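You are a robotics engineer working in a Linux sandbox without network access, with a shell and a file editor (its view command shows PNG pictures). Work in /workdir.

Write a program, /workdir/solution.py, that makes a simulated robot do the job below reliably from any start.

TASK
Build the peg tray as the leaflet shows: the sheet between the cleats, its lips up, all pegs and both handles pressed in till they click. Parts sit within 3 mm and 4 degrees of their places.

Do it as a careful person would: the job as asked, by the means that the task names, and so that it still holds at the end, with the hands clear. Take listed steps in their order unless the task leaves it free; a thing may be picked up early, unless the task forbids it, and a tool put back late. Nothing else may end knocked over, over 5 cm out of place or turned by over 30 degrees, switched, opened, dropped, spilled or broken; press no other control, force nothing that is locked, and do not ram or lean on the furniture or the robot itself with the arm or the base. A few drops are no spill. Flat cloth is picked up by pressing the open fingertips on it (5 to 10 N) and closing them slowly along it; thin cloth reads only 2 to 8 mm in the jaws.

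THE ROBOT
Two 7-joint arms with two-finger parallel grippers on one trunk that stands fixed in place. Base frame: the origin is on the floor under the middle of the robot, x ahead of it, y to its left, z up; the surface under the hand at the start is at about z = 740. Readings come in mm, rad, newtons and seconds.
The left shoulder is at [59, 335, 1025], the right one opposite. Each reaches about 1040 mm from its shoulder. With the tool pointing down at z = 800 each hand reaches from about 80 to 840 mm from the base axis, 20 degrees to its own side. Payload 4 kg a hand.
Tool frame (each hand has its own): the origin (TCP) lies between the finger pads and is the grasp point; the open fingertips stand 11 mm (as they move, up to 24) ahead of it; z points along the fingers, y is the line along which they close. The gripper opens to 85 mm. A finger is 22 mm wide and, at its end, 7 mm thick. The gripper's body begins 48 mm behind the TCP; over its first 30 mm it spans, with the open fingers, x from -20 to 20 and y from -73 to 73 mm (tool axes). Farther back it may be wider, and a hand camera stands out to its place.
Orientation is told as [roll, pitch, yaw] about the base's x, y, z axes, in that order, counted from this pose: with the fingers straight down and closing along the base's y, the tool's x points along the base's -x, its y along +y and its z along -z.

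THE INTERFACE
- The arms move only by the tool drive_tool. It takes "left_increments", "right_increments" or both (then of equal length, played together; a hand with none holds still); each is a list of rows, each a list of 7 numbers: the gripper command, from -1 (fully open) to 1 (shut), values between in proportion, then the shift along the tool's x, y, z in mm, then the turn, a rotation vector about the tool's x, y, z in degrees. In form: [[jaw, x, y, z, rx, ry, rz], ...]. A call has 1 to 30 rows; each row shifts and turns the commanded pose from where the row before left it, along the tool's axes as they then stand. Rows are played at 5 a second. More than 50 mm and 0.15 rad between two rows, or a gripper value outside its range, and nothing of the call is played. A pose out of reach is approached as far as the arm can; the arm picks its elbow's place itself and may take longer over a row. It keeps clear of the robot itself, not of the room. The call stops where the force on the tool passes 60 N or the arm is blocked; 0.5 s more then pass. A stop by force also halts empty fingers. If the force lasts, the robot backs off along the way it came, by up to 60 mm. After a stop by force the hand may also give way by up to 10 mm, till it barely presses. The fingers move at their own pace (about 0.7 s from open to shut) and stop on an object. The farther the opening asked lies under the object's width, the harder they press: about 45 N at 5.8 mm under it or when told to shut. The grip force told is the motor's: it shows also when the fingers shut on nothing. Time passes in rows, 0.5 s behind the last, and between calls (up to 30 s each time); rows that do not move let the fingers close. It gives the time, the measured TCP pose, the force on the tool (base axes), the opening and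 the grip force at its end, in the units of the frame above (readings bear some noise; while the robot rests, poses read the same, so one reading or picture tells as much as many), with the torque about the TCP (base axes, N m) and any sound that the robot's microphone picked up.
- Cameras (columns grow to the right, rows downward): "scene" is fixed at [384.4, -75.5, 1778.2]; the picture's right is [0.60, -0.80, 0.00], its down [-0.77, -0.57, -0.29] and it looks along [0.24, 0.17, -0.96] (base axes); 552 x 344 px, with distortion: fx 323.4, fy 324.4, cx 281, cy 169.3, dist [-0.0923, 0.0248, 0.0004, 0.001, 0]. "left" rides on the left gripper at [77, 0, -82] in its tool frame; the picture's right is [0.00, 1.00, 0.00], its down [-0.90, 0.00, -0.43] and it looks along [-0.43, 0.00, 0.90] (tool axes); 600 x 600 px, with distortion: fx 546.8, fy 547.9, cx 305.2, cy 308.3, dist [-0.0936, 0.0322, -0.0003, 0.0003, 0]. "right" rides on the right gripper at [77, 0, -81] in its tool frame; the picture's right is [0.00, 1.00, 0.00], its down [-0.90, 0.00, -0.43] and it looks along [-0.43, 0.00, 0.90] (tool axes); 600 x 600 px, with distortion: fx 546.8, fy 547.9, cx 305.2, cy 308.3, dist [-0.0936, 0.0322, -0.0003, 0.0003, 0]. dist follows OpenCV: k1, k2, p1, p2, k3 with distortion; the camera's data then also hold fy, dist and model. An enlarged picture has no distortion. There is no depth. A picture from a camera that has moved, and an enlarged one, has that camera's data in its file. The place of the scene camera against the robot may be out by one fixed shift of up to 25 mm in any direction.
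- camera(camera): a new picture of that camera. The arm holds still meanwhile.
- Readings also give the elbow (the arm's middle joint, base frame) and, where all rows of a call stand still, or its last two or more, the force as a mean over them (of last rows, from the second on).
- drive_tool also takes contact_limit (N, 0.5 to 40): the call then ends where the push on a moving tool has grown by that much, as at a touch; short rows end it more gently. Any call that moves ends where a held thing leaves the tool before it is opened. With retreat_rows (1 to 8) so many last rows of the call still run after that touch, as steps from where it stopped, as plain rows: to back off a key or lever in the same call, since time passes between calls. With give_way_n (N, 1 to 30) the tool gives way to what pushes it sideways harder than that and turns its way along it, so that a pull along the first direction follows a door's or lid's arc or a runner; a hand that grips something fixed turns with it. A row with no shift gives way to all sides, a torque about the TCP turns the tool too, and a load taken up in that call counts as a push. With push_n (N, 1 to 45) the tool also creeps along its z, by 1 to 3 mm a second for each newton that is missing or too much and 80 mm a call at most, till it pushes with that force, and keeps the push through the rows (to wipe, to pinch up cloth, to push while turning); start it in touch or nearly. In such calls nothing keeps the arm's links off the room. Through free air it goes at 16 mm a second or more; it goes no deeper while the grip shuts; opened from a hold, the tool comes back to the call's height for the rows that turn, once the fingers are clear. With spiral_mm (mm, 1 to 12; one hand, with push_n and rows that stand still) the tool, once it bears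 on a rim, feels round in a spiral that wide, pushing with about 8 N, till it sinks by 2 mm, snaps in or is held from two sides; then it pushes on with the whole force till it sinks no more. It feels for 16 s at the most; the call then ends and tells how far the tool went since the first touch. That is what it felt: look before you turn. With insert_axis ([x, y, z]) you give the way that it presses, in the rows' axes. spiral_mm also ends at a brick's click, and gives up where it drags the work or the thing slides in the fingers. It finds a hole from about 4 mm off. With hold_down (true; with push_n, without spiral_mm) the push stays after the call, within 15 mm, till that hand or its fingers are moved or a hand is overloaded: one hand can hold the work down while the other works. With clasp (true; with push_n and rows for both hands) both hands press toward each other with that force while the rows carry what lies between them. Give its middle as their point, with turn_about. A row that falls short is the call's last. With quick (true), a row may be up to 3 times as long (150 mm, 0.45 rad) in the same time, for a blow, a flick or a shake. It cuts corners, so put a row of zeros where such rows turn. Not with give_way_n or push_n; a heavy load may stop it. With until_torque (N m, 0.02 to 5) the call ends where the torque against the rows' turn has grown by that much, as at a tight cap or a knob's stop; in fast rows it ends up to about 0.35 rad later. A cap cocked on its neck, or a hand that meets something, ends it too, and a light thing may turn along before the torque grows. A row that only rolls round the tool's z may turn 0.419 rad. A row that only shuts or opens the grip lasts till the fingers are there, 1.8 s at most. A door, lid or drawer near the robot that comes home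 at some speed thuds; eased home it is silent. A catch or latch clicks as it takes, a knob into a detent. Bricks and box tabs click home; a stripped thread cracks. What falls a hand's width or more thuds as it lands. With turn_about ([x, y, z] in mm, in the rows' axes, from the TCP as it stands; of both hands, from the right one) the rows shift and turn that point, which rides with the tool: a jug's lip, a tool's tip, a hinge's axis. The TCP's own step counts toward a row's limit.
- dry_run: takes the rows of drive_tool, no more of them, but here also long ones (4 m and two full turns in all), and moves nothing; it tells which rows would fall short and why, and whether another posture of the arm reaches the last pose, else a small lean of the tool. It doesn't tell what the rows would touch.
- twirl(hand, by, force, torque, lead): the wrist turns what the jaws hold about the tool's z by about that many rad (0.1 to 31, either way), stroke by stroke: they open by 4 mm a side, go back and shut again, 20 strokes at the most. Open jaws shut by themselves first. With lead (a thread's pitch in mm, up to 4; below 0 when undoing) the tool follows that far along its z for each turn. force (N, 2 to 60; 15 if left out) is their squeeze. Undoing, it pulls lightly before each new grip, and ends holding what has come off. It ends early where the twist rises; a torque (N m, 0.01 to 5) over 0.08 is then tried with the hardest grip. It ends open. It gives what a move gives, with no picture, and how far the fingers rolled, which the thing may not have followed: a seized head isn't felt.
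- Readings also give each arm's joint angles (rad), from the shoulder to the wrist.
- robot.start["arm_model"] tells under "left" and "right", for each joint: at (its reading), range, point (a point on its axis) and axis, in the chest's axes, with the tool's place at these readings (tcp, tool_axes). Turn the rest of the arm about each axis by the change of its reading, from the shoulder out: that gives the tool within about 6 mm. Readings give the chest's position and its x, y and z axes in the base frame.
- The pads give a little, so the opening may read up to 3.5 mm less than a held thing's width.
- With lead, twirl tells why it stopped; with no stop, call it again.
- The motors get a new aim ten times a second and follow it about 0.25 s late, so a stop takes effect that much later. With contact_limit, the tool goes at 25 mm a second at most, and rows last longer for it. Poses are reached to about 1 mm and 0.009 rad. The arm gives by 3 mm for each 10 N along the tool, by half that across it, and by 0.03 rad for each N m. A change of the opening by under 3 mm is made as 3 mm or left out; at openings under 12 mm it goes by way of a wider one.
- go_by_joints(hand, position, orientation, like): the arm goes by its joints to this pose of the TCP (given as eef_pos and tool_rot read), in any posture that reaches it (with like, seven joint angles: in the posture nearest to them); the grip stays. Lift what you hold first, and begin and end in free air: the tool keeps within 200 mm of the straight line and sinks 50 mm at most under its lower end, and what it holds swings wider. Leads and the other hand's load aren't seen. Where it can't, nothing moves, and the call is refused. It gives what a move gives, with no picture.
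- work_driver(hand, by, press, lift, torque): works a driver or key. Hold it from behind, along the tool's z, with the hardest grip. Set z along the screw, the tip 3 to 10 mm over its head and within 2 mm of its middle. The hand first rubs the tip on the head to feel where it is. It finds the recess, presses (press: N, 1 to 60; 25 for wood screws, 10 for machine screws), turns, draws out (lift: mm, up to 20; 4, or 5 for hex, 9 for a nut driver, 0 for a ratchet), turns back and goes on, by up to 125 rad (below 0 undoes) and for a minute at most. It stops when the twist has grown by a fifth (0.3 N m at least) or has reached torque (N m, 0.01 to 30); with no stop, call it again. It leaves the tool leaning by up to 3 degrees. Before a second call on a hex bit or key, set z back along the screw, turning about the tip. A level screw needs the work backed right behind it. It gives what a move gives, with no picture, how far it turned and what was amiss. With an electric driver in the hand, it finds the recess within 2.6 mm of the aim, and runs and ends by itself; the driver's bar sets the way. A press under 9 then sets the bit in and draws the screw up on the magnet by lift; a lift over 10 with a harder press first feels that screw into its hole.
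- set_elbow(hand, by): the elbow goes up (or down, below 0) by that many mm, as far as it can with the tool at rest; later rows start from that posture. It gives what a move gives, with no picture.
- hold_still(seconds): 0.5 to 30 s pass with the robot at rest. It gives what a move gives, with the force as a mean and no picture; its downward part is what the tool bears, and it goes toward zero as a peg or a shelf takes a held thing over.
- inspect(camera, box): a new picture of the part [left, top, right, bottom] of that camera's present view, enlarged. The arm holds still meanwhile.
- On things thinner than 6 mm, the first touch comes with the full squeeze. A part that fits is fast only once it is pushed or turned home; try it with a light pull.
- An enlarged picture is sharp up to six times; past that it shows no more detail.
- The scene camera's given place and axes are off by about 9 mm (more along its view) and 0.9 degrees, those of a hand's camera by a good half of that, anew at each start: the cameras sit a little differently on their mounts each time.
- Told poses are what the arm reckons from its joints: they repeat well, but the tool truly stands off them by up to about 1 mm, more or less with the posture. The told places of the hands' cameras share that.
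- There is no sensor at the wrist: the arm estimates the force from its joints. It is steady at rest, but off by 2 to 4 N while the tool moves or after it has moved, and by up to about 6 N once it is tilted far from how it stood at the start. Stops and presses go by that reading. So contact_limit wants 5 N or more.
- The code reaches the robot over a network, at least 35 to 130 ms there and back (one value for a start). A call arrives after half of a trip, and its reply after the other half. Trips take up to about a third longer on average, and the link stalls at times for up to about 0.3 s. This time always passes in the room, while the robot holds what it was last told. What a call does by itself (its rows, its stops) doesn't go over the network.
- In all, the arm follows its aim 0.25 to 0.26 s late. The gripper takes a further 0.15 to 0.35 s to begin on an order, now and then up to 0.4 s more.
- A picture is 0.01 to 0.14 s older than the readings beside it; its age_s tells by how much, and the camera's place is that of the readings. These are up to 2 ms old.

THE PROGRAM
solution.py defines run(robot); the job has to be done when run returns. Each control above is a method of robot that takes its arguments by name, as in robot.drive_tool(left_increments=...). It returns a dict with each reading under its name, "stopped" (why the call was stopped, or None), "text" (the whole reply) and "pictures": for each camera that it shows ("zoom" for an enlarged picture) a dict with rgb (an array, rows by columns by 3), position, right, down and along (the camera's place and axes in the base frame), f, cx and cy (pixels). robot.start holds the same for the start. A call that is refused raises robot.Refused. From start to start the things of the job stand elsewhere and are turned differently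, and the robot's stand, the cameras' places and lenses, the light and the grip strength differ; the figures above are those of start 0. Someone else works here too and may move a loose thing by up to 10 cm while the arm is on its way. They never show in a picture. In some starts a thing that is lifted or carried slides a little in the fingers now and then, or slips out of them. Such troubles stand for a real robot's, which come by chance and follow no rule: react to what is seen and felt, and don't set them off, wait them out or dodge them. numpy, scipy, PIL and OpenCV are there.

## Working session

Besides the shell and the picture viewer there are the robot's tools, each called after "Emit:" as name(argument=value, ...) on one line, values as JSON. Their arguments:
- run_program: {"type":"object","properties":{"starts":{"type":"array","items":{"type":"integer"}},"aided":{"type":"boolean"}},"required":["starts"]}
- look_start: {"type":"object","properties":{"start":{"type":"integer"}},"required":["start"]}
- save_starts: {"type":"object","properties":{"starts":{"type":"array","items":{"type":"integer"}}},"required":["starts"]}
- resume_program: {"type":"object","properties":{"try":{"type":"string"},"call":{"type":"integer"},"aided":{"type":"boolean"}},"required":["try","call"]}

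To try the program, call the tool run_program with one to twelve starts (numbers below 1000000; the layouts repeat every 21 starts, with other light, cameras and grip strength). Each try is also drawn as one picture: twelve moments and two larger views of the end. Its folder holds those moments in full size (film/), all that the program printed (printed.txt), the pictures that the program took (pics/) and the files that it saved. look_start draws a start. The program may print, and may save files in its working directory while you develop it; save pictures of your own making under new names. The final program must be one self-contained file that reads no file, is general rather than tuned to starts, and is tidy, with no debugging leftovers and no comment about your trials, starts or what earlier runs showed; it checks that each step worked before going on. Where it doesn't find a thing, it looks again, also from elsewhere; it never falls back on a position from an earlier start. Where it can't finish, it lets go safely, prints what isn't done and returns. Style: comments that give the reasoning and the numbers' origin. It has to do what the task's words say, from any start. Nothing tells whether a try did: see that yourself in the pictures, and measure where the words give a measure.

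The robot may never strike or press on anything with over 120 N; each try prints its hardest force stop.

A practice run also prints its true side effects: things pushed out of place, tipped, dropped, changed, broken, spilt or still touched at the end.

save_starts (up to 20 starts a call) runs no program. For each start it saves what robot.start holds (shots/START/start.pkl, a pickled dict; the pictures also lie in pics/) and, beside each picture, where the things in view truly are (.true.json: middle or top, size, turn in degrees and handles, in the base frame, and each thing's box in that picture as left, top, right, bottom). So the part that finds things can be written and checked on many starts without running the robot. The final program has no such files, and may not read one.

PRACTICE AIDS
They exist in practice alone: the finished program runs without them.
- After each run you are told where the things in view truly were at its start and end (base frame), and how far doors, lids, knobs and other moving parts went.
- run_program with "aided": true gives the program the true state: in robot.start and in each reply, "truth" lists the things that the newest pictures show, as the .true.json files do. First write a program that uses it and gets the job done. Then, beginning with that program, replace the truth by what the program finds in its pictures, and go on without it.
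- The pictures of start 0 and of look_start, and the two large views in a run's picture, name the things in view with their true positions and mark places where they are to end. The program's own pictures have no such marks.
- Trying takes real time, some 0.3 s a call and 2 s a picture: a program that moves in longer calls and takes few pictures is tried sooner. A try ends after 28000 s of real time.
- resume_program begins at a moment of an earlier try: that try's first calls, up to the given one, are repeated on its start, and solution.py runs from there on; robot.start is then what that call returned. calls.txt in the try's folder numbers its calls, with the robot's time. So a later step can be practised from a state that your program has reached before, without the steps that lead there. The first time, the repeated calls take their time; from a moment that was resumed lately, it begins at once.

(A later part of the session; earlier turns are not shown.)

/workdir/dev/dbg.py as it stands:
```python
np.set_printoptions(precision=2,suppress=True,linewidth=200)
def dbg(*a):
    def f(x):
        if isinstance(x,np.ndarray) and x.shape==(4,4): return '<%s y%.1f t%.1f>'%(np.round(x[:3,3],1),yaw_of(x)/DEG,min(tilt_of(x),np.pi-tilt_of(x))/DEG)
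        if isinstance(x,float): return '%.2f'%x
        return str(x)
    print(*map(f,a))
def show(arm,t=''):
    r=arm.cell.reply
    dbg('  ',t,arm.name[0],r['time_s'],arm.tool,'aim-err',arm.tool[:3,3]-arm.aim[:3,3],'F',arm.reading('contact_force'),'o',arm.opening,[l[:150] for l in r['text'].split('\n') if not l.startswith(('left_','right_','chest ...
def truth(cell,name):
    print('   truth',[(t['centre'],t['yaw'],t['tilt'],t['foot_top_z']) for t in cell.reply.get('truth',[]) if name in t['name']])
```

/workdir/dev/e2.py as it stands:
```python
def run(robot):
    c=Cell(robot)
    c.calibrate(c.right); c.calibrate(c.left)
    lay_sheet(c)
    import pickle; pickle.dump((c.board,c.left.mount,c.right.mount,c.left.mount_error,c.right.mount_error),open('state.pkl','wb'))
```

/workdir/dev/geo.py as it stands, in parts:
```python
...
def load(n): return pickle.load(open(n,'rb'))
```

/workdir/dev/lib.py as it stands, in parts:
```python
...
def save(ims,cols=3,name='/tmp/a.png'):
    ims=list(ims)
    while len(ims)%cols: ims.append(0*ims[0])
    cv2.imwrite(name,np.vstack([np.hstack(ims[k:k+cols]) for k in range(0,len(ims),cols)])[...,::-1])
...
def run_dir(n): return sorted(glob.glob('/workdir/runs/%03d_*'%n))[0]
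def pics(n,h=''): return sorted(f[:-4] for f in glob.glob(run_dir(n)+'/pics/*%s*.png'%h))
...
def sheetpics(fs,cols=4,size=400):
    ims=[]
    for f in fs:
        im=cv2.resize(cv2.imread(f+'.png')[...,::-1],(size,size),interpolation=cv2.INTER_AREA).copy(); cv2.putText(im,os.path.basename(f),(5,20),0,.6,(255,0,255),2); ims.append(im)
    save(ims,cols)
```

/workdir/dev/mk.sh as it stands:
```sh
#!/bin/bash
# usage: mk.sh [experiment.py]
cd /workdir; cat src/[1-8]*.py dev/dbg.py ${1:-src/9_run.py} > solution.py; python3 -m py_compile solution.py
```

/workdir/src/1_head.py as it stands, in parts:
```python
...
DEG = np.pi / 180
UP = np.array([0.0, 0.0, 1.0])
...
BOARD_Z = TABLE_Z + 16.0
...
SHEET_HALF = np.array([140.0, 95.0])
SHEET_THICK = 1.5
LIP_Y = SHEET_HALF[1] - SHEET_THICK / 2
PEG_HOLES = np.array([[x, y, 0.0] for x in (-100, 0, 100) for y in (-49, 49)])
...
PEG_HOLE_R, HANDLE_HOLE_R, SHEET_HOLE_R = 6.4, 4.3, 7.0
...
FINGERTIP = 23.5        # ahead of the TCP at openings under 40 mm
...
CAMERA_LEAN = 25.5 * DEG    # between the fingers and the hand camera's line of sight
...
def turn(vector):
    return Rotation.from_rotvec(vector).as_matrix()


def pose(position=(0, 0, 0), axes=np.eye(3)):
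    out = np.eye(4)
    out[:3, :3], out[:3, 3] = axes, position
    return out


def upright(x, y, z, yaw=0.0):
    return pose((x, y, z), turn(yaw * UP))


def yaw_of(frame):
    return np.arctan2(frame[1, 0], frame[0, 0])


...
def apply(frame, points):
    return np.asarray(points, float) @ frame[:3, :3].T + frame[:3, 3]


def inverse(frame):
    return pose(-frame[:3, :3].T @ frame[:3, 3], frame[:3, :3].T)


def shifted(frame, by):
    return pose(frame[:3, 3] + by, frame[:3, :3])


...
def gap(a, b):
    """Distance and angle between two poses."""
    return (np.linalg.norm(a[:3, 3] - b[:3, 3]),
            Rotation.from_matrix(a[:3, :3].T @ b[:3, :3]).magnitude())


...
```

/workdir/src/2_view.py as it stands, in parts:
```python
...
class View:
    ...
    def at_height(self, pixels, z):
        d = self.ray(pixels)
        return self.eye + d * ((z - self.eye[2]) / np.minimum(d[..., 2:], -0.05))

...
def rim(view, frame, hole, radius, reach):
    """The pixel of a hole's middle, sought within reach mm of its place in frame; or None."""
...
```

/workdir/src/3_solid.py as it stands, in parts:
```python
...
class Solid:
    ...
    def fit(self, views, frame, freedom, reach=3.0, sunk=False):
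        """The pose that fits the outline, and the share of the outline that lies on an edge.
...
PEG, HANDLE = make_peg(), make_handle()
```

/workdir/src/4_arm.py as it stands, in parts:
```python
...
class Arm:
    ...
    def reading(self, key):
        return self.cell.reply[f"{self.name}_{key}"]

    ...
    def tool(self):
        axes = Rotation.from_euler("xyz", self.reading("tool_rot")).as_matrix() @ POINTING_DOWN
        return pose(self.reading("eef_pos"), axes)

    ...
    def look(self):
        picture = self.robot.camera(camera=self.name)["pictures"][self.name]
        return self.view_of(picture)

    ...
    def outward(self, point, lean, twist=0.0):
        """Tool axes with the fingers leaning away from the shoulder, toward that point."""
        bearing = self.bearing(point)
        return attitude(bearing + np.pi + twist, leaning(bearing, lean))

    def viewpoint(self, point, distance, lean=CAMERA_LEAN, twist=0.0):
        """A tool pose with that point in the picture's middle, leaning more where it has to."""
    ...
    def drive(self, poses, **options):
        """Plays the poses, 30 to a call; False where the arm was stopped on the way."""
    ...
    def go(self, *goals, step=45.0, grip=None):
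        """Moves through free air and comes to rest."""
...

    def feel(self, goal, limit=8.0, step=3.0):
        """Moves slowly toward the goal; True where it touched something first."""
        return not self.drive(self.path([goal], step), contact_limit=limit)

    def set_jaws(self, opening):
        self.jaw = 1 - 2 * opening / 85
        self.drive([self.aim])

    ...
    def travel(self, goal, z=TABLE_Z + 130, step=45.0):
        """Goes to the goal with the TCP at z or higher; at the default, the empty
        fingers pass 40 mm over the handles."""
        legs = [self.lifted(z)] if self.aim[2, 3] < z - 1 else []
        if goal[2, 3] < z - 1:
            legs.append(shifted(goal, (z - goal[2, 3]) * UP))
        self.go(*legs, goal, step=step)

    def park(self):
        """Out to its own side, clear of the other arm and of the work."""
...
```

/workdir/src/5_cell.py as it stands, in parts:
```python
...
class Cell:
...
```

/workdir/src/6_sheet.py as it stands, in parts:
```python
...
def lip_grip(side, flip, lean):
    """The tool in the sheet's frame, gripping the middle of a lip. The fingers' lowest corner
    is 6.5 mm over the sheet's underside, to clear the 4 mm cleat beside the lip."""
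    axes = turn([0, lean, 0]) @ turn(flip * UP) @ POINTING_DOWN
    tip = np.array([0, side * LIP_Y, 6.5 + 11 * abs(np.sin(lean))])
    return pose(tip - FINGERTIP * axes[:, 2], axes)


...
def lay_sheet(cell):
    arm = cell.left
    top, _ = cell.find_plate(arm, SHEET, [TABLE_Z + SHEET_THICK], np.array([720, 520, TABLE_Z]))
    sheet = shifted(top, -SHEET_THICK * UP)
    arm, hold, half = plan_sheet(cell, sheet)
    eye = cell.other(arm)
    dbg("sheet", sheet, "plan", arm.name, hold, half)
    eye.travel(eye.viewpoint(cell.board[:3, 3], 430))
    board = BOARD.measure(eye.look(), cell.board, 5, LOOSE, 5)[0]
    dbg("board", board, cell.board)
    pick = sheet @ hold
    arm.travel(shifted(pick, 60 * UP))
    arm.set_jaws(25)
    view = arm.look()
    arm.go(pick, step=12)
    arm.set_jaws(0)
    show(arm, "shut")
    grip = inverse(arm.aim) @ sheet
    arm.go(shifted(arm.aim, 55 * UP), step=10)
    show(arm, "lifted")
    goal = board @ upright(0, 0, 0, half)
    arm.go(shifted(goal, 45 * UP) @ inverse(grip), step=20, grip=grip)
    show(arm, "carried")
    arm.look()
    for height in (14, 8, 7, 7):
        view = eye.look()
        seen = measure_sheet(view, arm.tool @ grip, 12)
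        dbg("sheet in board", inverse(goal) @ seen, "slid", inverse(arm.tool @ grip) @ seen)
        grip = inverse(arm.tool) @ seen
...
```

Emit:
run_program(starts=[0,11])

```text
start 0: the program crashed; ended at 97 s after 39 calls; force stops 0; side effects: pt sheet is still touched; picture: runs/009_start0/film.png
truly, at the start (base frame, mm): tray board middle [682.0, 187.0, 750.0], turned -110.0 degrees; facing sheet middle [685.0, 534.0, 749.0], turned 174.0 degrees; locating peg middle [555.0, -52.0, 761.0], turned -90.0 degrees; locating peg middle [555.0, -100.0, 761.0], turned -90.0 degrees; locating peg middle [555.0, -148.0, 761.0], turned -90.0 degrees; locating peg middle [605.0, -52.0, 761.0], turned -90.0 degrees; locating peg middle [605.0, -100.0, 761.0], turned -90.0 degrees; locating peg middle [605.0, -148.0, 761.0], turned -90.0 degrees; carrying handle middle [740.0, -65.0, 775.0], turned -90.0 degrees; carrying handle middle [740.0, -135.0, 775.0], turned -90.0 degrees
truly, at the end (base frame, mm): tray board middle [682.0, 187.0, 750.0], turned -110.0 degrees; facing sheet middle [683.0, 241.0, 805.0], turned 86.0 degrees; locating peg middle [555.0, -52.0, 761.0], turned -90.0 degrees; locating peg middle [555.0, -100.0, 761.0], turned -90.0 degrees; locating peg middle [555.0, -148.0, 761.0], turned -90.0 degrees; locating peg middle [605.0, -52.0, 761.0], turned -90.0 degrees; locating peg middle [605.0, -100.0, 761.0], turned -90.0 degrees; locating peg middle [605.0, -148.0, 761.0], turned -90.0 degrees; carrying handle middle [740.0, -65.0, 775.0], turned -90.0 degrees; carrying handle middle [740.0, -135.0, 775.0], turned -90.0 degrees; leaflet middle [993.0, 166.0, 873.0], turned -100.0 degrees
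calibrated right [6.98 0.18 5.14] [-0.65 -0.42  0.52] slip 0.58 rms 0.06 [10, 10, 8, 9, 5] <[682.6 186.9 756. ] y69.7 t0.0>
calibrated left [-2.41  0.29  6.56] [0.51 0.12 0.02] slip 0.77 rms 0.06 [10, 10, 9, 10, 4] <[681.7 186.  756. ] y69.4 t0.0>
sheet <[684.5 532.5 740. ] y174.2 t0.0> plan left <[ 0.  94.2 30. ] y180.0 t0.0> 0
board <[682.7 187.1 756.5] y69.7 t0.1> <[681.7 186.  756. ] y69.4 t0.0>
   shut l 86.20 <[674.9 439.3 769.8] y-5.7 t0.2> aim-err [ 0.01  0.58 -0.2 ] F [-0.8, -0.3, 0.1] o 1.90 
   lifted l 88.30 <[674.7 439.5 825. ] y-5.7 t0.1> aim-err [-0.19  0.78 -0.  ] F [1.1, -1.1, -3.0] o 2.30 
Traceback (most recent call last):
  File "solution.py", line 834, in run
    lay_sheet(c)
    ~~~~~~~~~^^^
  File "solution.py", line 801, in lay_sheet
    arm.go(shifted(goal, 45 * UP) @ inverse(grip), step=20, grip=grip)
    ~~~~~~^^^^^^^^^^^^^^^^^^^^^^^^^^^^^^^^^^^^^^^^^^^^^^^^^^^^^^^^^^^^
  File "solution.py", line 615, in go
    if not self.drive(poses + poses[-1:]):
           ~~~~~~~~~~^^^^^^^^^^^^^^^^^^^^
  File "solution.py", line 607, in drive
    raise Setback(f"the {self.name} arm can't reach there")
<run_path>.Setback: the left arm can't reach there

start 11: the program crashed; ended at 94 s after 41 calls; force stops 0; side effects: pt sheet is still touched; picture: runs/009_start11/film.png
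truly, at the start (base frame, mm): tray board middle [743.0, 156.0, 750.0], turned 15.0 degrees; facing sheet middle [771.0, 458.0, 749.0], turned 21.0 degrees; locating peg middle [605.0, -102.0, 761.0], turned -90.0 degrees; locating peg middle [605.0, -150.0, 761.0], turned -90.0 degrees; locating peg middle [605.0, -198.0, 761.0], turned -90.0 degrees; locating peg middle [655.0, -102.0, 761.0], turned -90.0 degrees; locating peg middle [655.0, -150.0, 761.0], turned -90.0 degrees; locating peg middle [655.0, -198.0, 761.0], turned -90.0 degrees; carrying handle middle [790.0, -115.0, 775.0], turned -90.0 degrees; carrying handle middle [790.0, -185.0, 775.0], turned -90.0 degrees
truly, at the end (base frame, mm): tray board middle [774.0, 61.0, 750.0], turned 8.0 degrees; facing sheet middle [737.0, 252.0, 791.0], turned 9.0 degrees; locating peg middle [605.0, -102.0, 761.0], turned -90.0 degrees; locating peg middle [655.0, -102.0, 761.0], turned -90.0 degrees; locating peg middle [655.0, -198.0, 761.0], turned -90.0 degrees; carrying handle middle [790.0, -115.0, 775.0], turned -90.0 degrees; carrying handle middle [790.0, -185.0, 775.0], turned -90.0 degrees; leaflet middle [1086.0, 178.0, 873.0], turned -88.0 degrees
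calibrated right [-4.48 -1.09  7.31] [-0.34  0.43 -0.49] slip 0.74 rms 0.05 [10, 9, 9, 10, 5] <[743.  156.1 756. ] y14.8 t0.0>
calibrated left [ 1.55 -0.35  6.3 ] [ 0.33 -0.02 -0.24] slip 0.38 rms 0.06 [10, 10, 8, 9, 5] <[743.2 156.9 756. ] y14.8 t0.0>
sheet <[771.6 458.6 740. ] y-159.4 t0.0> plan left <[  2.  -94.2  30.9] y180.0 t5.0> 3.14
board <[743.  156.1 756.3] y14.8 t0.2> <[743.2 156.9 756. ] y14.8 t0.0>
   shut l 87.60 <[736.7 546.6 771.6] y20.5 t5.0> aim-err [0.1  0.45 0.73] F [-0.7, 0.2, 1.3] o 2.00 
   lifted l 89.80 <[736.9 546.1 826.9] y20.4 t5.1> aim-err [ 0.3  -0.05  1.03] F [0.9, -1.0, -2.4] o 4.00 
Traceback (most recent call last):
  File "solution.py", line 834, in run
    lay_sheet(c)
    ~~~~~~~~~^^^
  File "solution.py", line 801, in lay_sheet
    arm.go(shifted(goal, 45 * UP) @ inverse(grip), step=20, grip=grip)
    ~~~~~~^^^^^^^^^^^^^^^^^^^^^^^^^^^^^^^^^^^^^^^^^^^^^^^^^^^^^^^^^^^^
  File "solution.py", line 616, in go
    raise Setback(f"the {self.name} arm met something on its way")
<run_path>.Setback: the left arm met something on its way
```

```bash
cd /workdir && tail -4 runs/009_start0/calls.txt | cut -c1-600; tail -5 runs/009_start11/calls.txt | cut -c1-600
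```

```text
36 84.8 s drive_tool
37 86.2 s drive_tool
38 88.3 s drive_tool
39 96.7 s drive_tool
37 84.1 s camera
38 86.3 s drive_tool
39 87.6 s drive_tool
40 89.8 s drive_tool
41 93.8 s drive_tool
```

View /workdir/runs/009_start11/film.png

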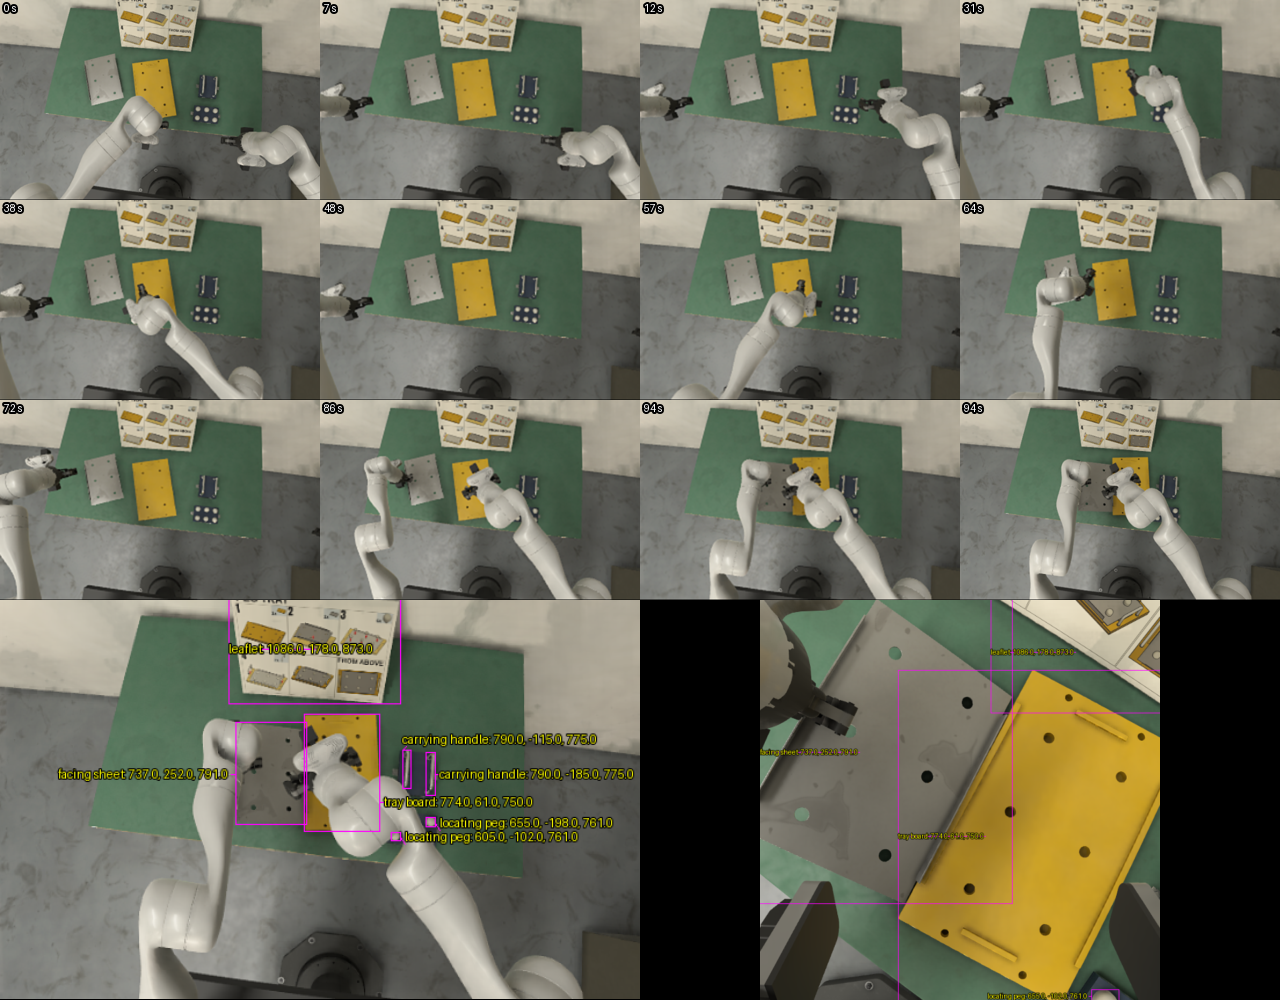

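View /workdir/runs/009_start0/film.png

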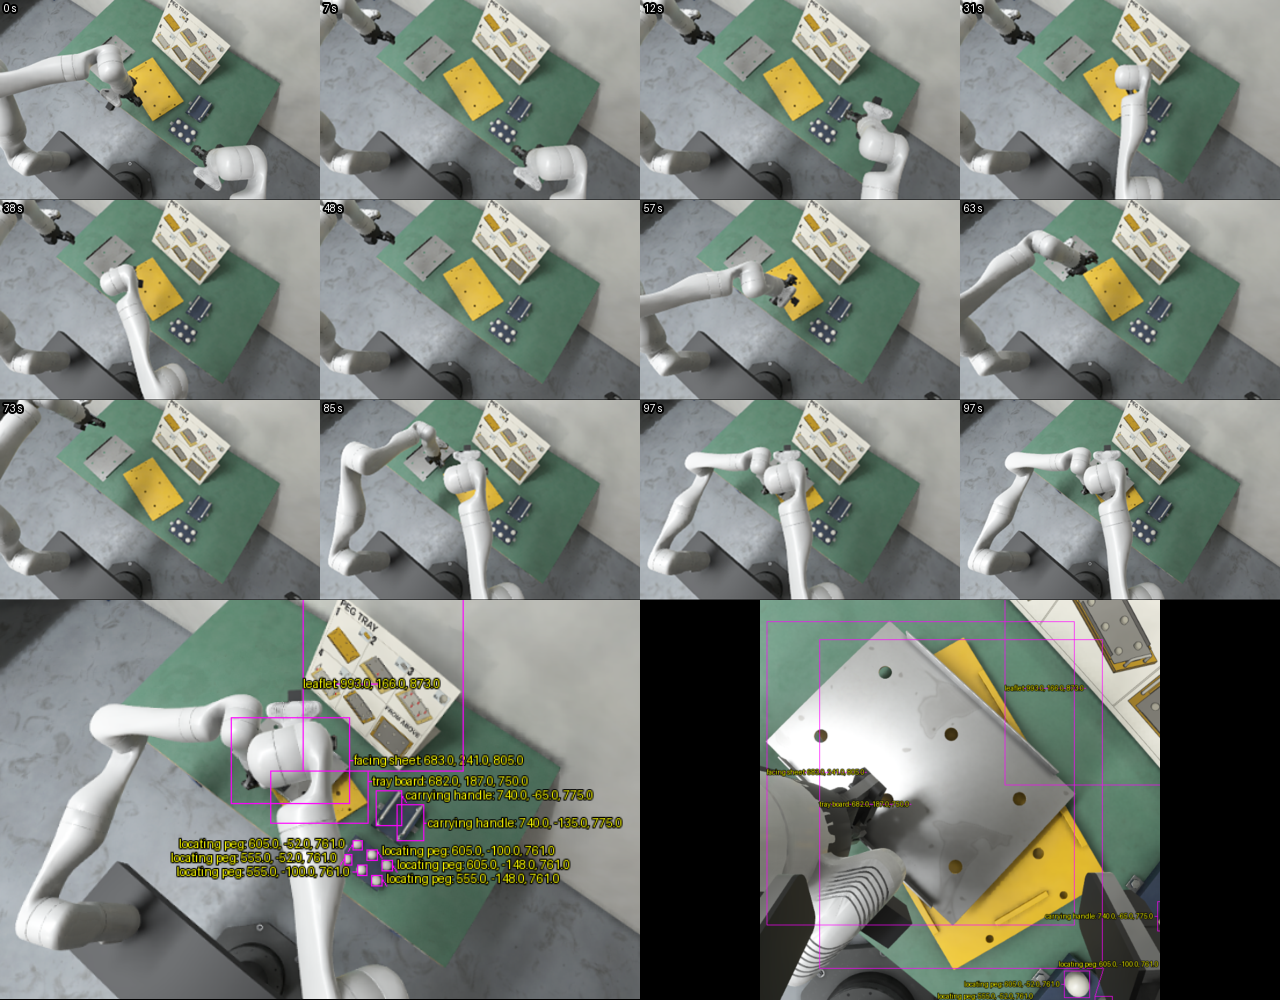

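```bash
cd /workdir && python3 - <<'E'
s=open('src/6_sheet.py').read()
s=s.replace("6.5 + 11 * abs","3.0 + 11 * abs")
s=s.replace("eye.viewpoint(cell.board[:3, 3], 430)","eye.viewpoint(cell.board[:3, 3], 450, 65 * DEG)")
s=s.replace('''    arm.go(shifted(arm.aim, 55 * UP), step=10)
    show(arm, "lifted")
''','''    shut = arm.opening
    arm.go(shifted(arm.aim, 25 * UP), step=10)
    show(arm, "lifted")
    arm.go(shifted(arm.aim, 40 * UP), step=10)
    show(arm, "lifted")
    dbg(arm.reading("grasp_force"))
    lip = apply(hold, FINGERTIP * UP)
    droop = np.sign(lip[1]) * (arm.opening - shut) / (18 - lip[2])
    dbg("droop", droop / DEG)
    grip = grip @ pose(lip) @ pose(axes=turn([droop, 0, 0])) @ pose(-lip)
    arm.go(shifted(sheet, 65 * UP) @ inverse(grip), step=10, grip=grip)
    show(arm, "level")
''')
open('src/6_sheet.py','w').write(s)
E
dev/mk.sh dev/e2.py
```

```text
(no output)
```

Emit:
run_program(starts=[0,11])

```text
start 0: the program ran to its end; ended at 108 s after 57 calls; force stops 0; side effects: none; picture: runs/010_start0/film.png
truly, at the start (base frame, mm): tray board middle [682.0, 187.0, 750.0], turned -110.0 degrees; facing sheet middle [685.0, 534.0, 749.0], turned 174.0 degrees; locating peg middle [555.0, -52.0, 761.0], turned -90.0 degrees; locating peg middle [555.0, -100.0, 761.0], turned -90.0 degrees; locating peg middle [555.0, -148.0, 761.0], turned -90.0 degrees; locating peg middle [605.0, -52.0, 761.0], turned -90.0 degrees; locating peg middle [605.0, -100.0, 761.0], turned -90.0 degrees; locating peg middle [605.0, -148.0, 761.0], turned -90.0 degrees; carrying handle middle [740.0, -65.0, 775.0], turned -90.0 degrees; carrying handle middle [740.0, -135.0, 775.0], turned -90.0 degrees
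truly, at the end (base frame, mm): tray board middle [682.0, 187.0, 750.0], turned -110.0 degrees; facing sheet middle [682.0, 189.0, 765.0], turned 70.0 degrees; locating peg middle [555.0, -52.0, 761.0], turned -90.0 degrees; locating peg middle [555.0, -100.0, 761.0], turned -90.0 degrees; locating peg middle [555.0, -148.0, 761.0], turned -90.0 degrees; locating peg middle [605.0, -52.0, 761.0], turned -90.0 degrees; locating peg middle [605.0, -100.0, 761.0], turned -90.0 degrees; locating peg middle [605.0, -148.0, 761.0], turned -90.0 degrees; carrying handle middle [740.0, -65.0, 775.0], turned -90.0 degrees; carrying handle middle [740.0, -135.0, 775.0], turned -90.0 degrees; leaflet middle [993.0, 166.0, 873.0], turned -100.0 degrees
calibrated right [6.8  0.14 5.07] [-0.67 -0.42  0.53] slip 0.59 rms 0.06 [10, 10, 8, 9, 5] <[682.5 187.  756. ] y69.7 t0.0>
calibrated left [-2.28  0.35  6.54] [ 0.49  0.1  -0.01] slip 0.93 rms 0.07 [10, 10, 9, 10, 4] <[681.5 186.  756. ] y69.4 t0.0>
sheet <[684.2 532.7 740. ] y174.2 t0.0> plan left <[ 0.  94.2 26.5] y180.0 t0.0> 0
board <[682.2 187.7 756.1] y69.7 t0.0> <[681.5 186.  756. ] y69.4 t0.0>
   shut l 84.80 <[674.8 439.6 766.6] y-5.8 t0.0> aim-err [0.13 0.63 0.1 ] F [-0.5, -2.5, 2.3] o 1.90 
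   lifted l 86.40 <[674.4 439.6 791.3] y-5.9 t0.2> aim-err [-0.27  0.63 -0.2 ] F [1.8, -1.9, -3.0] o 1.90 
   lifted l 88.40 <[674.4 439.1 832. ] y-5.9 t0.2> aim-err [-0.27  0.13  0.5 ] F [0.5, -1.6, -2.3] o 1.90 
39.50
droop 0.00
   level l 89.60 <[674.3 439.2 831.6] y-5.9 t0.2> aim-err [-0.37  0.23  0.1 ] F [0.5, -1.7, -2.2] o 1.90 
   carried l 95.30 <[593.4 221.4 827.5] y-110.3 t0.2> aim-err [-0.41  1.1  -0.05] F [-1.1, -2.1, -3.5] o 1.90 
sheet in board <[ 2.   1.3 42.2] y0.2 t1.7> slid <[ 1.1  0.5 -2.6] y0.3 t1.6>
    l 97.60 <[592.9 220.5 795.6] y-110.6 t1.2> aim-err [-0.41  0.78 -0.91] F [0.2, -1.2, -3.1] o 1.90 
sheet in board <[-0.1  0.8 13. ] y-0.2 t0.6> slid <[-0.6 -0.   0.6] y-0.1 t0.3>
    l 99.20 <[593.1 221.5 789.3] y-110.6 t1.7> aim-err [-0.35  1.26 -0.51] F [1.7, -0.9, -4.9] o 1.90 
sheet in board <[0.8 0.8 6.8] y-0.2 t0.2> slid <[-0.  -0.  -0.5] y-0.0 t0.0>
    l 100.70 <[593.2 221.4 789.3] y-110.6 t1.7> aim-err [-0.21  1.21 -0.08] F [1.6, -0.9, -5.0] o 1.90 
sheet in board <[0.7 0.8 6.9] y-0.2 t0.2> slid <[-0.   0.1  0.1] y-0.0 t0.0>
    l 102.20 <[593.2 221.4 789.3] y-110.6 t1.7> aim-err [-0.32  1.28 -0.02] F [1.6, -0.9, -4.9] o 1.90 
   down True l 104.50 <[593.3 221.3 783.6] y-110.6 t1.7> aim-err [0. 0. 0.] F [0.7, -1.7, -3.6] o 1.90 ["stopped in row 8 (left hand): the force on the tool changed by as much as was asked; the commanded pose now lies on the row's line, as far along as th"]
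sheet in board <[0.9 0.6 1.3] y-0.1 t0.2>
sheet in board <[0.9 0.6 1. ] y-0.1 t0.1>

start 11: the program ran to its end; ended at 107 s after 59 calls; force stops 0; side effects: none; picture: runs/010_start11/film.png
truly, at the start (base frame, mm): tray board middle [743.0, 156.0, 750.0], turned 15.0 degrees; facing sheet middle [771.0, 458.0, 749.0], turned 21.0 degrees; locating peg middle [605.0, -102.0, 761.0], turned -90.0 degrees; locating peg middle [605.0, -150.0, 761.0], turned -90.0 degrees; locating peg middle [605.0, -198.0, 761.0], turned -90.0 degrees; locating peg middle [655.0, -102.0, 761.0], turned -90.0 degrees; locating peg middle [655.0, -150.0, 761.0], turned -90.0 degrees; locating peg middle [655.0, -198.0, 761.0], turned -90.0 degrees; carrying handle middle [790.0, -115.0, 775.0], turned -90.0 degrees; carrying handle middle [790.0, -185.0, 775.0], turned -90.0 degrees
truly, at the end (base frame, mm): tray board middle [743.0, 156.0, 750.0], turned 15.0 degrees; facing sheet middle [742.0, 156.0, 765.0], turned 15.0 degrees; locating peg middle [605.0, -102.0, 761.0], turned -90.0 degrees; locating peg middle [605.0, -150.0, 761.0], turned -90.0 degrees; locating peg middle [605.0, -198.0, 761.0], turned -90.0 degrees; locating peg middle [655.0, -102.0, 761.0], turned -90.0 degrees; locating peg middle [655.0, -150.0, 761.0], turned -90.0 degrees; locating peg middle [655.0, -198.0, 761.0], turned -90.0 degrees; carrying handle middle [790.0, -115.0, 775.0], turned -90.0 degrees; carrying handle middle [790.0, -185.0, 775.0], turned -90.0 degrees; leaflet middle [1086.0, 178.0, 873.0], turned -88.0 degrees
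calibrated right [-4.29 -1.12  7.37] [-0.32  0.41 -0.49] slip 0.41 rms 0.06 [10, 9, 9, 10, 5] <[743.3 156.1 756. ] y14.8 t0.0>
calibrated left [ 1.53 -0.03  6.28] [ 0.34 -0.01 -0.25] slip 0.33 rms 0.07 [10, 10, 8, 9, 5] <[743.1 157.  756. ] y14.8 t0.0>
sheet <[771.5 458.6 740. ] y-159.4 t0.0> plan left <[  2.  -94.2  27.4] y180.0 t5.0> 3.14
board <[743.2 156.  756.1] y14.8 t0.1> <[743.1 157.  756. ] y14.8 t0.0>
   shut l 85.10 <[737.1 546.7 768. ] y20.6 t5.0> aim-err [0.62 0.53 0.63] F [0.4, -1.3, 2.3] o 2.00 
   lifted l 86.60 <[736.9 546.  792.8] y20.5 t4.9> aim-err [ 0.42 -0.17  0.43] F [-0.4, -0.2, -2.3] o 2.50 
   lifted l 88.60 <[736.4 545.7 833. ] y20.6 t4.9> aim-err [-0.08 -0.47  0.63] F [-1.1, -1.0, -4.6] o 2.50 
27.60
droop -2.04
   level l 89.80 <[736.2 547.  833.4] y20.6 t5.4> aim-err [0.02 0.05 1.05] F [0.9, -0.7, -2.6] o 2.50 
   carried l 94.00 <[716.  247.7 828.6] y15.0 t5.1> aim-err [-0.87  0.36 -0.  ] F [1.0, -0.4, -2.3] o 2.50 
sheet in board <[ 1.8 -0.6 44.5] y0.2 t0.4> slid <[0.9 0.2 0. ] y0.2 t0.1>
    l 96.10 <[717.1 248.2 797.2] y14.6 t5.5> aim-err [-0.89  0.33 -0.3 ] F [-0.8, 0.3, -3.0] o 2.50 
sheet in board <[ 1.4 -0.4 14. ] y-0.3 t0.1> slid <[0.2 0.1 0.1] y-0.0 t0.0>
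    l 97.60 <[716.9 248.3 791.5] y14.6 t5.5> aim-err [-1.16  0.26  0.07] F [0.7, -1.8, -2.1] o 2.50 
sheet in board <[ 1.1 -0.8  8. ] y-0.3 t0.2> slid <[-0.4 -0.3 -0.3] y-0.0 t0.1>
    l 99.20 <[717.1 247.5 790.5] y14.6 t5.5> aim-err [-0.64 -0.18 -0.2 ] F [-0.1, -0.2, -1.7] o 2.50 
sheet in board <[1.3 0.1 6.9] y-0.3 t0.1> slid <[ 0.2  0.  -0.1] y-0.0 t0.0>
    l 100.60 <[717.1 247.6 790.6] y14.6 t5.5> aim-err [-0.81 -0.15 -0.14] F [0.1, -0.5, -1.7] o 2.50 
   down True l 103.00 <[717.2 248.1 785. ] y14.5 t5.5> aim-err [0. 0. 0.] F [0.4, -0.1, -1.0] o 2.50 ["stopped in row 10 (left hand): the force on the tool changed by as much as was asked; the commanded pose now lies on the row's line, as far along as t"]
sheet in board <[ 1.1 -0.3  2. ] y-0.3 t0.2>
sheet in board <[ 0.9 -0.2  1. ] y-0.3 t0.2>
```

```bash
cd /workdir && ls runs/010_start0 && tail -4 runs/010_start0/calls.txt && sed -i 's/^SHEET_THICK = 1.5/SHEET_THICK = 2.0/' src/1_head.py && cat > dev/state.py <<'E'
import sys,pickle,numpy as np
# prints a resume() helper with the state of a run baked in
st=pickle.load(open(sys.argv[1]+'/state.pkl','rb'))
print("STATE=",[np.asarray(s).tolist() for s in st])
print('''
def resume(robot):
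    board,lm,rm,le,re=[np.array(s) for s in STATE[:5]]
    r=robot.hold_still(seconds=0.5)
    r['pictures']={n:robot.camera(camera=n)['pictures'][n] for n in ('left','right')}
    robot.start=r
    c=Cell(robot); c.board=board
    c.left.mount_error,c.right.mount_error=le,re
    c.left.aim_checks=c.right.aim_checks=1
    return c
''')
E
python3 - <<'E'
s=open('/workdir/src/4_arm.py').read()
s=s.replace('''    def feel(self''','''    def settle(self, goal, step=12.0, grip=None):
        """Goes to the goal, then leads the aim by what the arm has stopped short."""
        self.go(goal, step=step, grip=grip)
        for _ in range(3):
            distance, angle = gap(self.tool, goal)
            if distance < 0.45 and angle < 0.2 * DEG:
                break
            self.drive([goal @ inverse(self.tool) @ self.aim] * 2)

    def feel(self''')
open('/workdir/src/4_arm.py','w').write(s)
s=open('/workdir/dev/dbg.py').read()
s=s.replace("l[:150]","l[:400]")
open('/workdir/dev/dbg.py','w').write(s)
E
(python3 dev/state.py runs/010_start0; cat <<'E'
def run(robot):
    c=resume(robot)
    c.right.park()
    a=c.left
    pegs=[(555,-52),(555,-100),(555,-148),(605,-52),(605,-100),(605,-148)]
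    a.travel(a.viewpoint(c.board[:3,3],300)); v=a.look()
    a.set_jaws(36)
    for k,(xy,off) in enumerate(zip(pegs,[(0,0),(1.5,0),(0,1.5),(-2.5,0),(0,-2.5),(3.5,0)])):
        P=upright(*xy,757); ax=a.outward(P[:3,3],CAMERA_LEAN)
        T=pose(P[:3,3]+7.5*UP-FINGERTIP*ax[:,2],ax)
        a.travel(shifted(T,-55*ax[:,2]),z=840)
        v=a.look(); P,q=PEG.fit([v],P,np.array([9,9,1e-3,1e-6,1e-6,1e-6]),5,True); dbg('peg',P,q)
        T=pose(P[:3,3]+7.5*UP-FINGERTIP*ax[:,2],ax)
        a.go(shifted(T,25*UP),step=20); a.settle(T); show(a,'at')
        a.set_jaws(0); G=inverse(a.tool)@P
        a.go(shifted(a.aim,25*UP),step=10)
        H=apply(c.board,PEG_HOLES[k]); 
        ax2=a.outward(H,CAMERA_LEAN); T=pose(H-ax2@G[:3,3],ax2)
        a.travel(shifted(T,-70*ax2[:,2]),z=850)
        v=a.look()
        P2,q=PEG.fit([v],v.tool@G,np.array([3,3,1e-3,1e-6,1e-6,1e-6]),3,True); dbg('held',(inverse(v.tool)@P2)[:3,3]-G[:3,3],q)
        G=inverse(v.tool)@P2
        px=rim(v,c.board,PEG_HOLES[k],PEG_HOLE_R,3); H2=v.at_height(px,BOARD_Z); dbg('hole',H2-H)
        T=pose(H2-ax2@G[:3,3]+ax2@[off[0],off[1],0]*[1,1,0],ax2)
        a.go(shifted(T,30*UP),step=20); a.settle(shifted(T,17*UP)); show(a,'over')
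        t=a.feel(shifted(a.aim,-14*UP),6,1.5); show(a,'felt %s h=%.1f'%(t,a.tool[2,3]-T[2,3]))
        a.drive([a.aim]*2,push_n=25,spiral_mm=4,insert_axis=[float(x) for x in -UP@a.tool[:3,:3]]); show(a,'spiral h=%.1f'%(a.tool[2,3]-T[2,3]))
        dbg('moved',(a.tool[:3,3]-T[:3,3])@turn(UP*yaw_of(T)))
        a.set_jaws(36); show(a,'open'); truth(c,'board')
        a.go(shifted(a.aim,40*UP))
    a.travel(a.viewpoint(c.board[:3,3],350,45*DEG)); a.look()
    a.travel(a.viewpoint(c.board[:3,3],350)); a.look(); show(a)
E
) > dev/e3.py; dev/mk.sh dev/e3.py
```

```text
calls.txt
film
film.png
pics
printed.txt
solution.py
state.pkl
54 106.0 s drive_tool
55 108.0 s drive_tool
56 108.0 s camera
57 108.3 s camera
```

Emit:
resume_program(try="010_start0", call=57, aided=true)

```text
start 0: the program crashed; ended at 175 s after 38 calls; force stops 0; side effects: pt peg1 is still touched; picture: runs/011_start0/film.png
truly, at the start (base frame, mm): tray board middle [682.0, 187.0, 750.0], turned -110.0 degrees; facing sheet middle [685.0, 534.0, 749.0], turned 174.0 degrees; locating peg middle [555.0, -52.0, 761.0], turned -90.0 degrees; locating peg middle [555.0, -100.0, 761.0], turned -90.0 degrees; locating peg middle [555.0, -148.0, 761.0], turned -90.0 degrees; locating peg middle [605.0, -52.0, 761.0], turned -90.0 degrees; locating peg middle [605.0, -100.0, 761.0], turned -90.0 degrees; locating peg middle [605.0, -148.0, 761.0], turned -90.0 degrees; carrying handle middle [740.0, -65.0, 775.0], turned -90.0 degrees; carrying handle middle [740.0, -135.0, 775.0], turned -90.0 degrees
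truly, at the end (base frame, mm): tray board middle [684.0, 190.0, 750.0], turned -110.0 degrees; facing sheet middle [684.0, 191.0, 765.0], turned 70.0 degrees; locating peg middle [696.0, 80.0, 761.0], turned -76.0 degrees; locating peg middle [573.0, 122.0, 824.0], turned -71.0 degrees; locating peg middle [555.0, -148.0, 761.0], turned -90.0 degrees; locating peg middle [605.0, -52.0, 761.0], turned -90.0 degrees; locating peg middle [605.0, -100.0, 761.0], turned -90.0 degrees; locating peg middle [605.0, -148.0, 761.0], turned -90.0 degrees; carrying handle middle [740.0, -65.0, 775.0], turned -90.0 degrees; carrying handle middle [740.0, -135.0, 775.0], turned -90.0 degrees; leaflet middle [993.0, 166.0, 873.0], turned -100.0 degrees
topped in row 10 (left hand): the force on the tool changed by as much as was asked; the commanded pose now lies on the row's line, as far along as the tool got"]
   spiral h=1.0 l 157.60 <[684.6  83.2 785.4] y-23.8 t26.8> aim-err [0. 0. 0.] F [0.1, -0.2, -0.2] o 25.10 ['the left tool went since the first touch: [1.8, 3.4, -6.2]', 'heard: snap', 'stopped in row 2 (left hand): it sank and bears again, or is held from two sides; the commanded pose is now the measured one']
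moved [0.32 4.73 0.97]
   open l 158.80 <[684.6  83.2 785.4] y-23.8 t26.8> aim-err [0. 0. 0.] F [0.2, -0.3, 0.2] o 36.10 
   truth [([684.0, 190.0, 750.0], -110.0, 0, [740.0, 760.0])]
peg <[ 553.9 -100.9  757. ] y-0.0 t0.0> 1.00
   at l 169.00 <[546.4 -94.4 785.8] y-41.3 t25.8> aim-err [0.18 0.13 0.34] F [1.4, -0.4, -2.4] o 36.10 
held [-0.33 -0.44 -0.16] 0.38
hole [nan nan nan]
  r = _umath_linalg.det(a, signature=signature)
Traceback (most recent call last):
  File "solution.py", line 886, in run
    a.go(shifted(T,30*UP),step=20); a.settle(shifted(T,17*UP)); show(a,'over')
    ~~~~^^^^^^^^^^^^^^^^^^^^^^^^^^
  File "solution.py", line 614, in go
    poses = self.path(goals, step, grip)
  File "solution.py", line 581, in path
    gaps = np.array([gap(at(a), at(b)) for a, b in zip(shares, shares[1:])])
                     ~~~^^^^^^^^^^^^^^
  File "solution.py", line 95, in gap
    Rotation.from_matrix(a[:3, :3].T @ b[:3, :3]).magnitude())
    ~~~~~~~~~~~~~~~~~~~~^^^^^^^^^^^^^^^^^^^^^^^^^
  File "scipy/spatial/transform/_rotation.pyx", line 1159, in scipy.spatial.transform._rotation.Rotation.from_matrix
numpy.linalg.LinAlgError: SVD did not converge
```

```bash
cd /workdir && head -12 runs/011_start0/printed.txt | cut -c1-250; cat > /tmp/t.py <<'E'
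exec(open('dev/lib.py').read())
f=pics(11,'left'); print(f)
sheetpics(f[-5:-4]+f[-4:][1:2]+f[-1:]+f[-2:-1],2,600)
E
python3 /tmp/t.py
```

```text
peg <[553.7 -53.  757. ] y0.0 t0.0> 1.00
   at l 128.30 <[545.7 -47.  785.3] y-37.9 t25.7> aim-err [ 0.95 -0.43 -0.68] F [0.8, -0.3, -2.7] o 36.10 
held [-0.23 -0.69 -0.11] 0.59
hole [ 0.33  0.19 -0.  ]
   over l 140.10 <[682.8  78.9 801.3] y-22.2 t25.5> aim-err [ 0.94 -0.39 -0.32] F [0.1, -2.6, -1.2] o 25.50 
   felt True h=8.3 l 142.70 <[682.6  79.9 792.7] y-22.2 t25.6> aim-err [0. 0. 0.] F [2.3, -2.1, -3.2] o 25.50 ["stopped in row 10 (left hand): the force on the tool changed by as much as was asked; the commanded pose now lies on the row's line, as fa
   spiral h=1.0 l 157.60 <[684.6  83.2 785.4] y-23.8 t26.8> aim-err [0. 0. 0.] F [0.1, -0.2, -0.2] o 25.10 ['the left tool went since the first touch: [1.8, 3.4, -6.2]', 'heard: snap', 'stopped in row 2 (left hand): it sank and bears again, or is hel
moved [0.32 4.73 0.97]
   open l 158.80 <[684.6  83.2 785.4] y-23.8 t26.8> aim-err [0. 0. 0.] F [0.2, -0.3, 0.2] o 36.10 
   truth [([684.0, 190.0, 750.0], -110.0, 0, [740.0, 760.0])]
peg <[ 553.9 -100.9  757. ] y-0.0 t0.0> 1.00
   at l 169.00 <[546.4 -94.4 785.8] y-41.3 t25.8> aim-err [0.18 0.13 0.34] F [1.4, -0.4, -2.4] o 36.10 
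['/workdir/runs/011_start0/pics/072_left', '/workdir/runs/011_start0/pics/074_left', '/workdir/runs/011_start0/pics/079_left', '/workdir/runs/011_start0/pics/083_left', '/workdir/runs/011_start0/pics/093_left', '/workdir/runs/011_start0/pics/106_left', '/workdir/runs/011_start0/pics/116_left']
```

View /tmp/a.png

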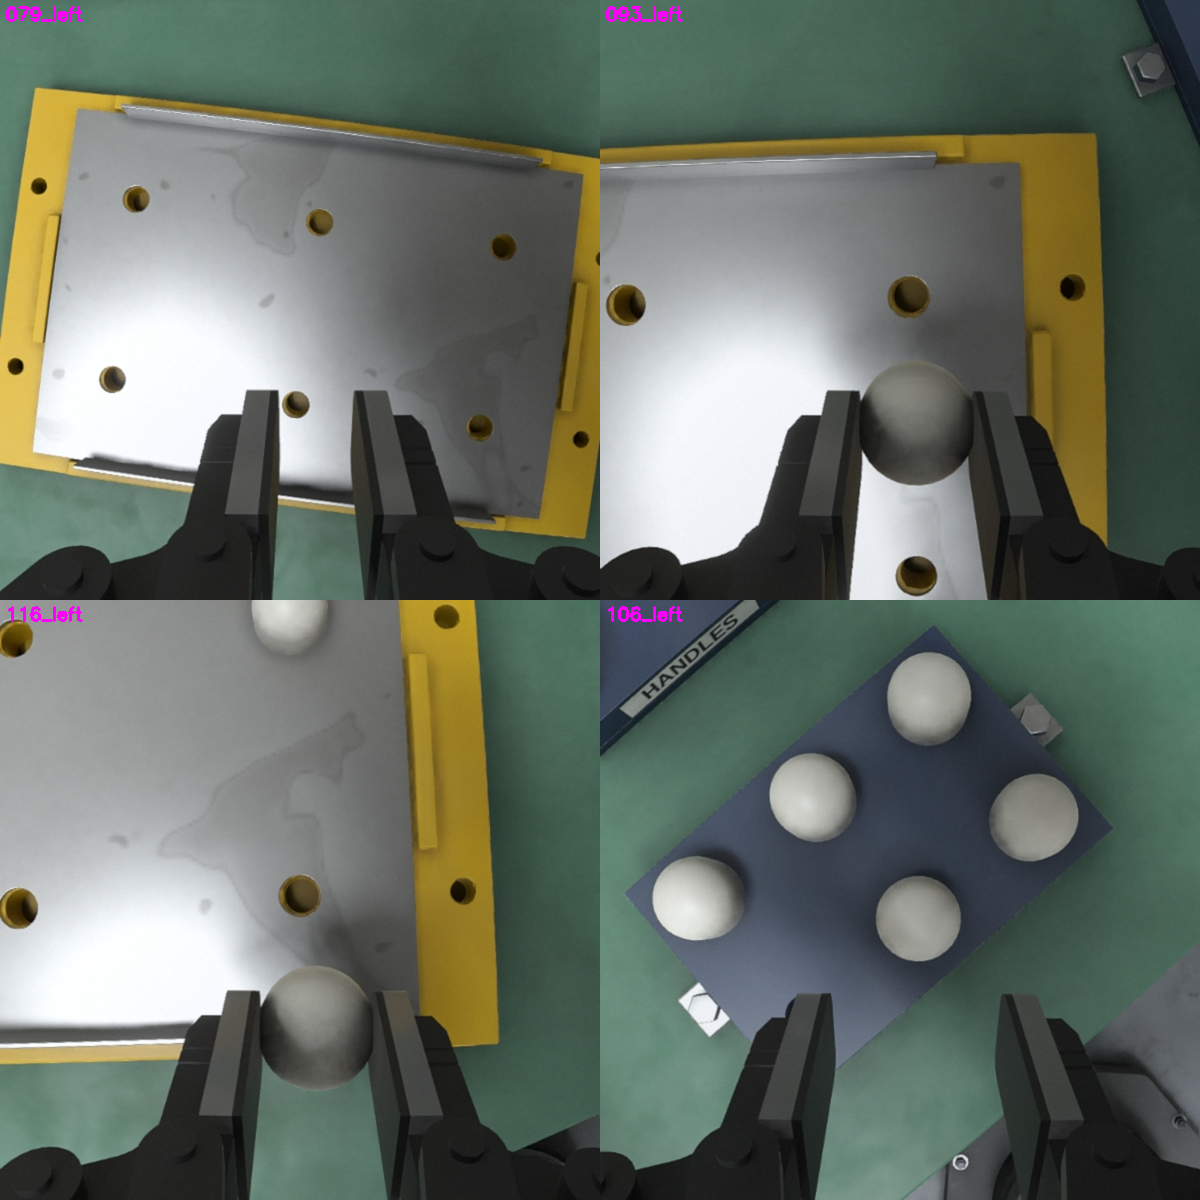

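```bash
cd /workdir && cat > /tmp/t.py <<'E'
exec(open('dev/lib.py').read())
a=cv2.imread(run_dir(11)+'/pics/093_left.png')[...,::-1]; b=cv2.imread(run_dir(11)+'/pics/116_left.png')[...,::-1]
def crop(im,x,y): return cv2.resize(im[y-30:y+30,x-30:x+30],None,fx=6,fy=6,interpolation=cv2.INTER_CUBIC)
save([crop(a,309,297),crop(b,299,295),crop(a,472,287)],3)
E
python3 /tmp/t.py
```

```text
(no output)
```

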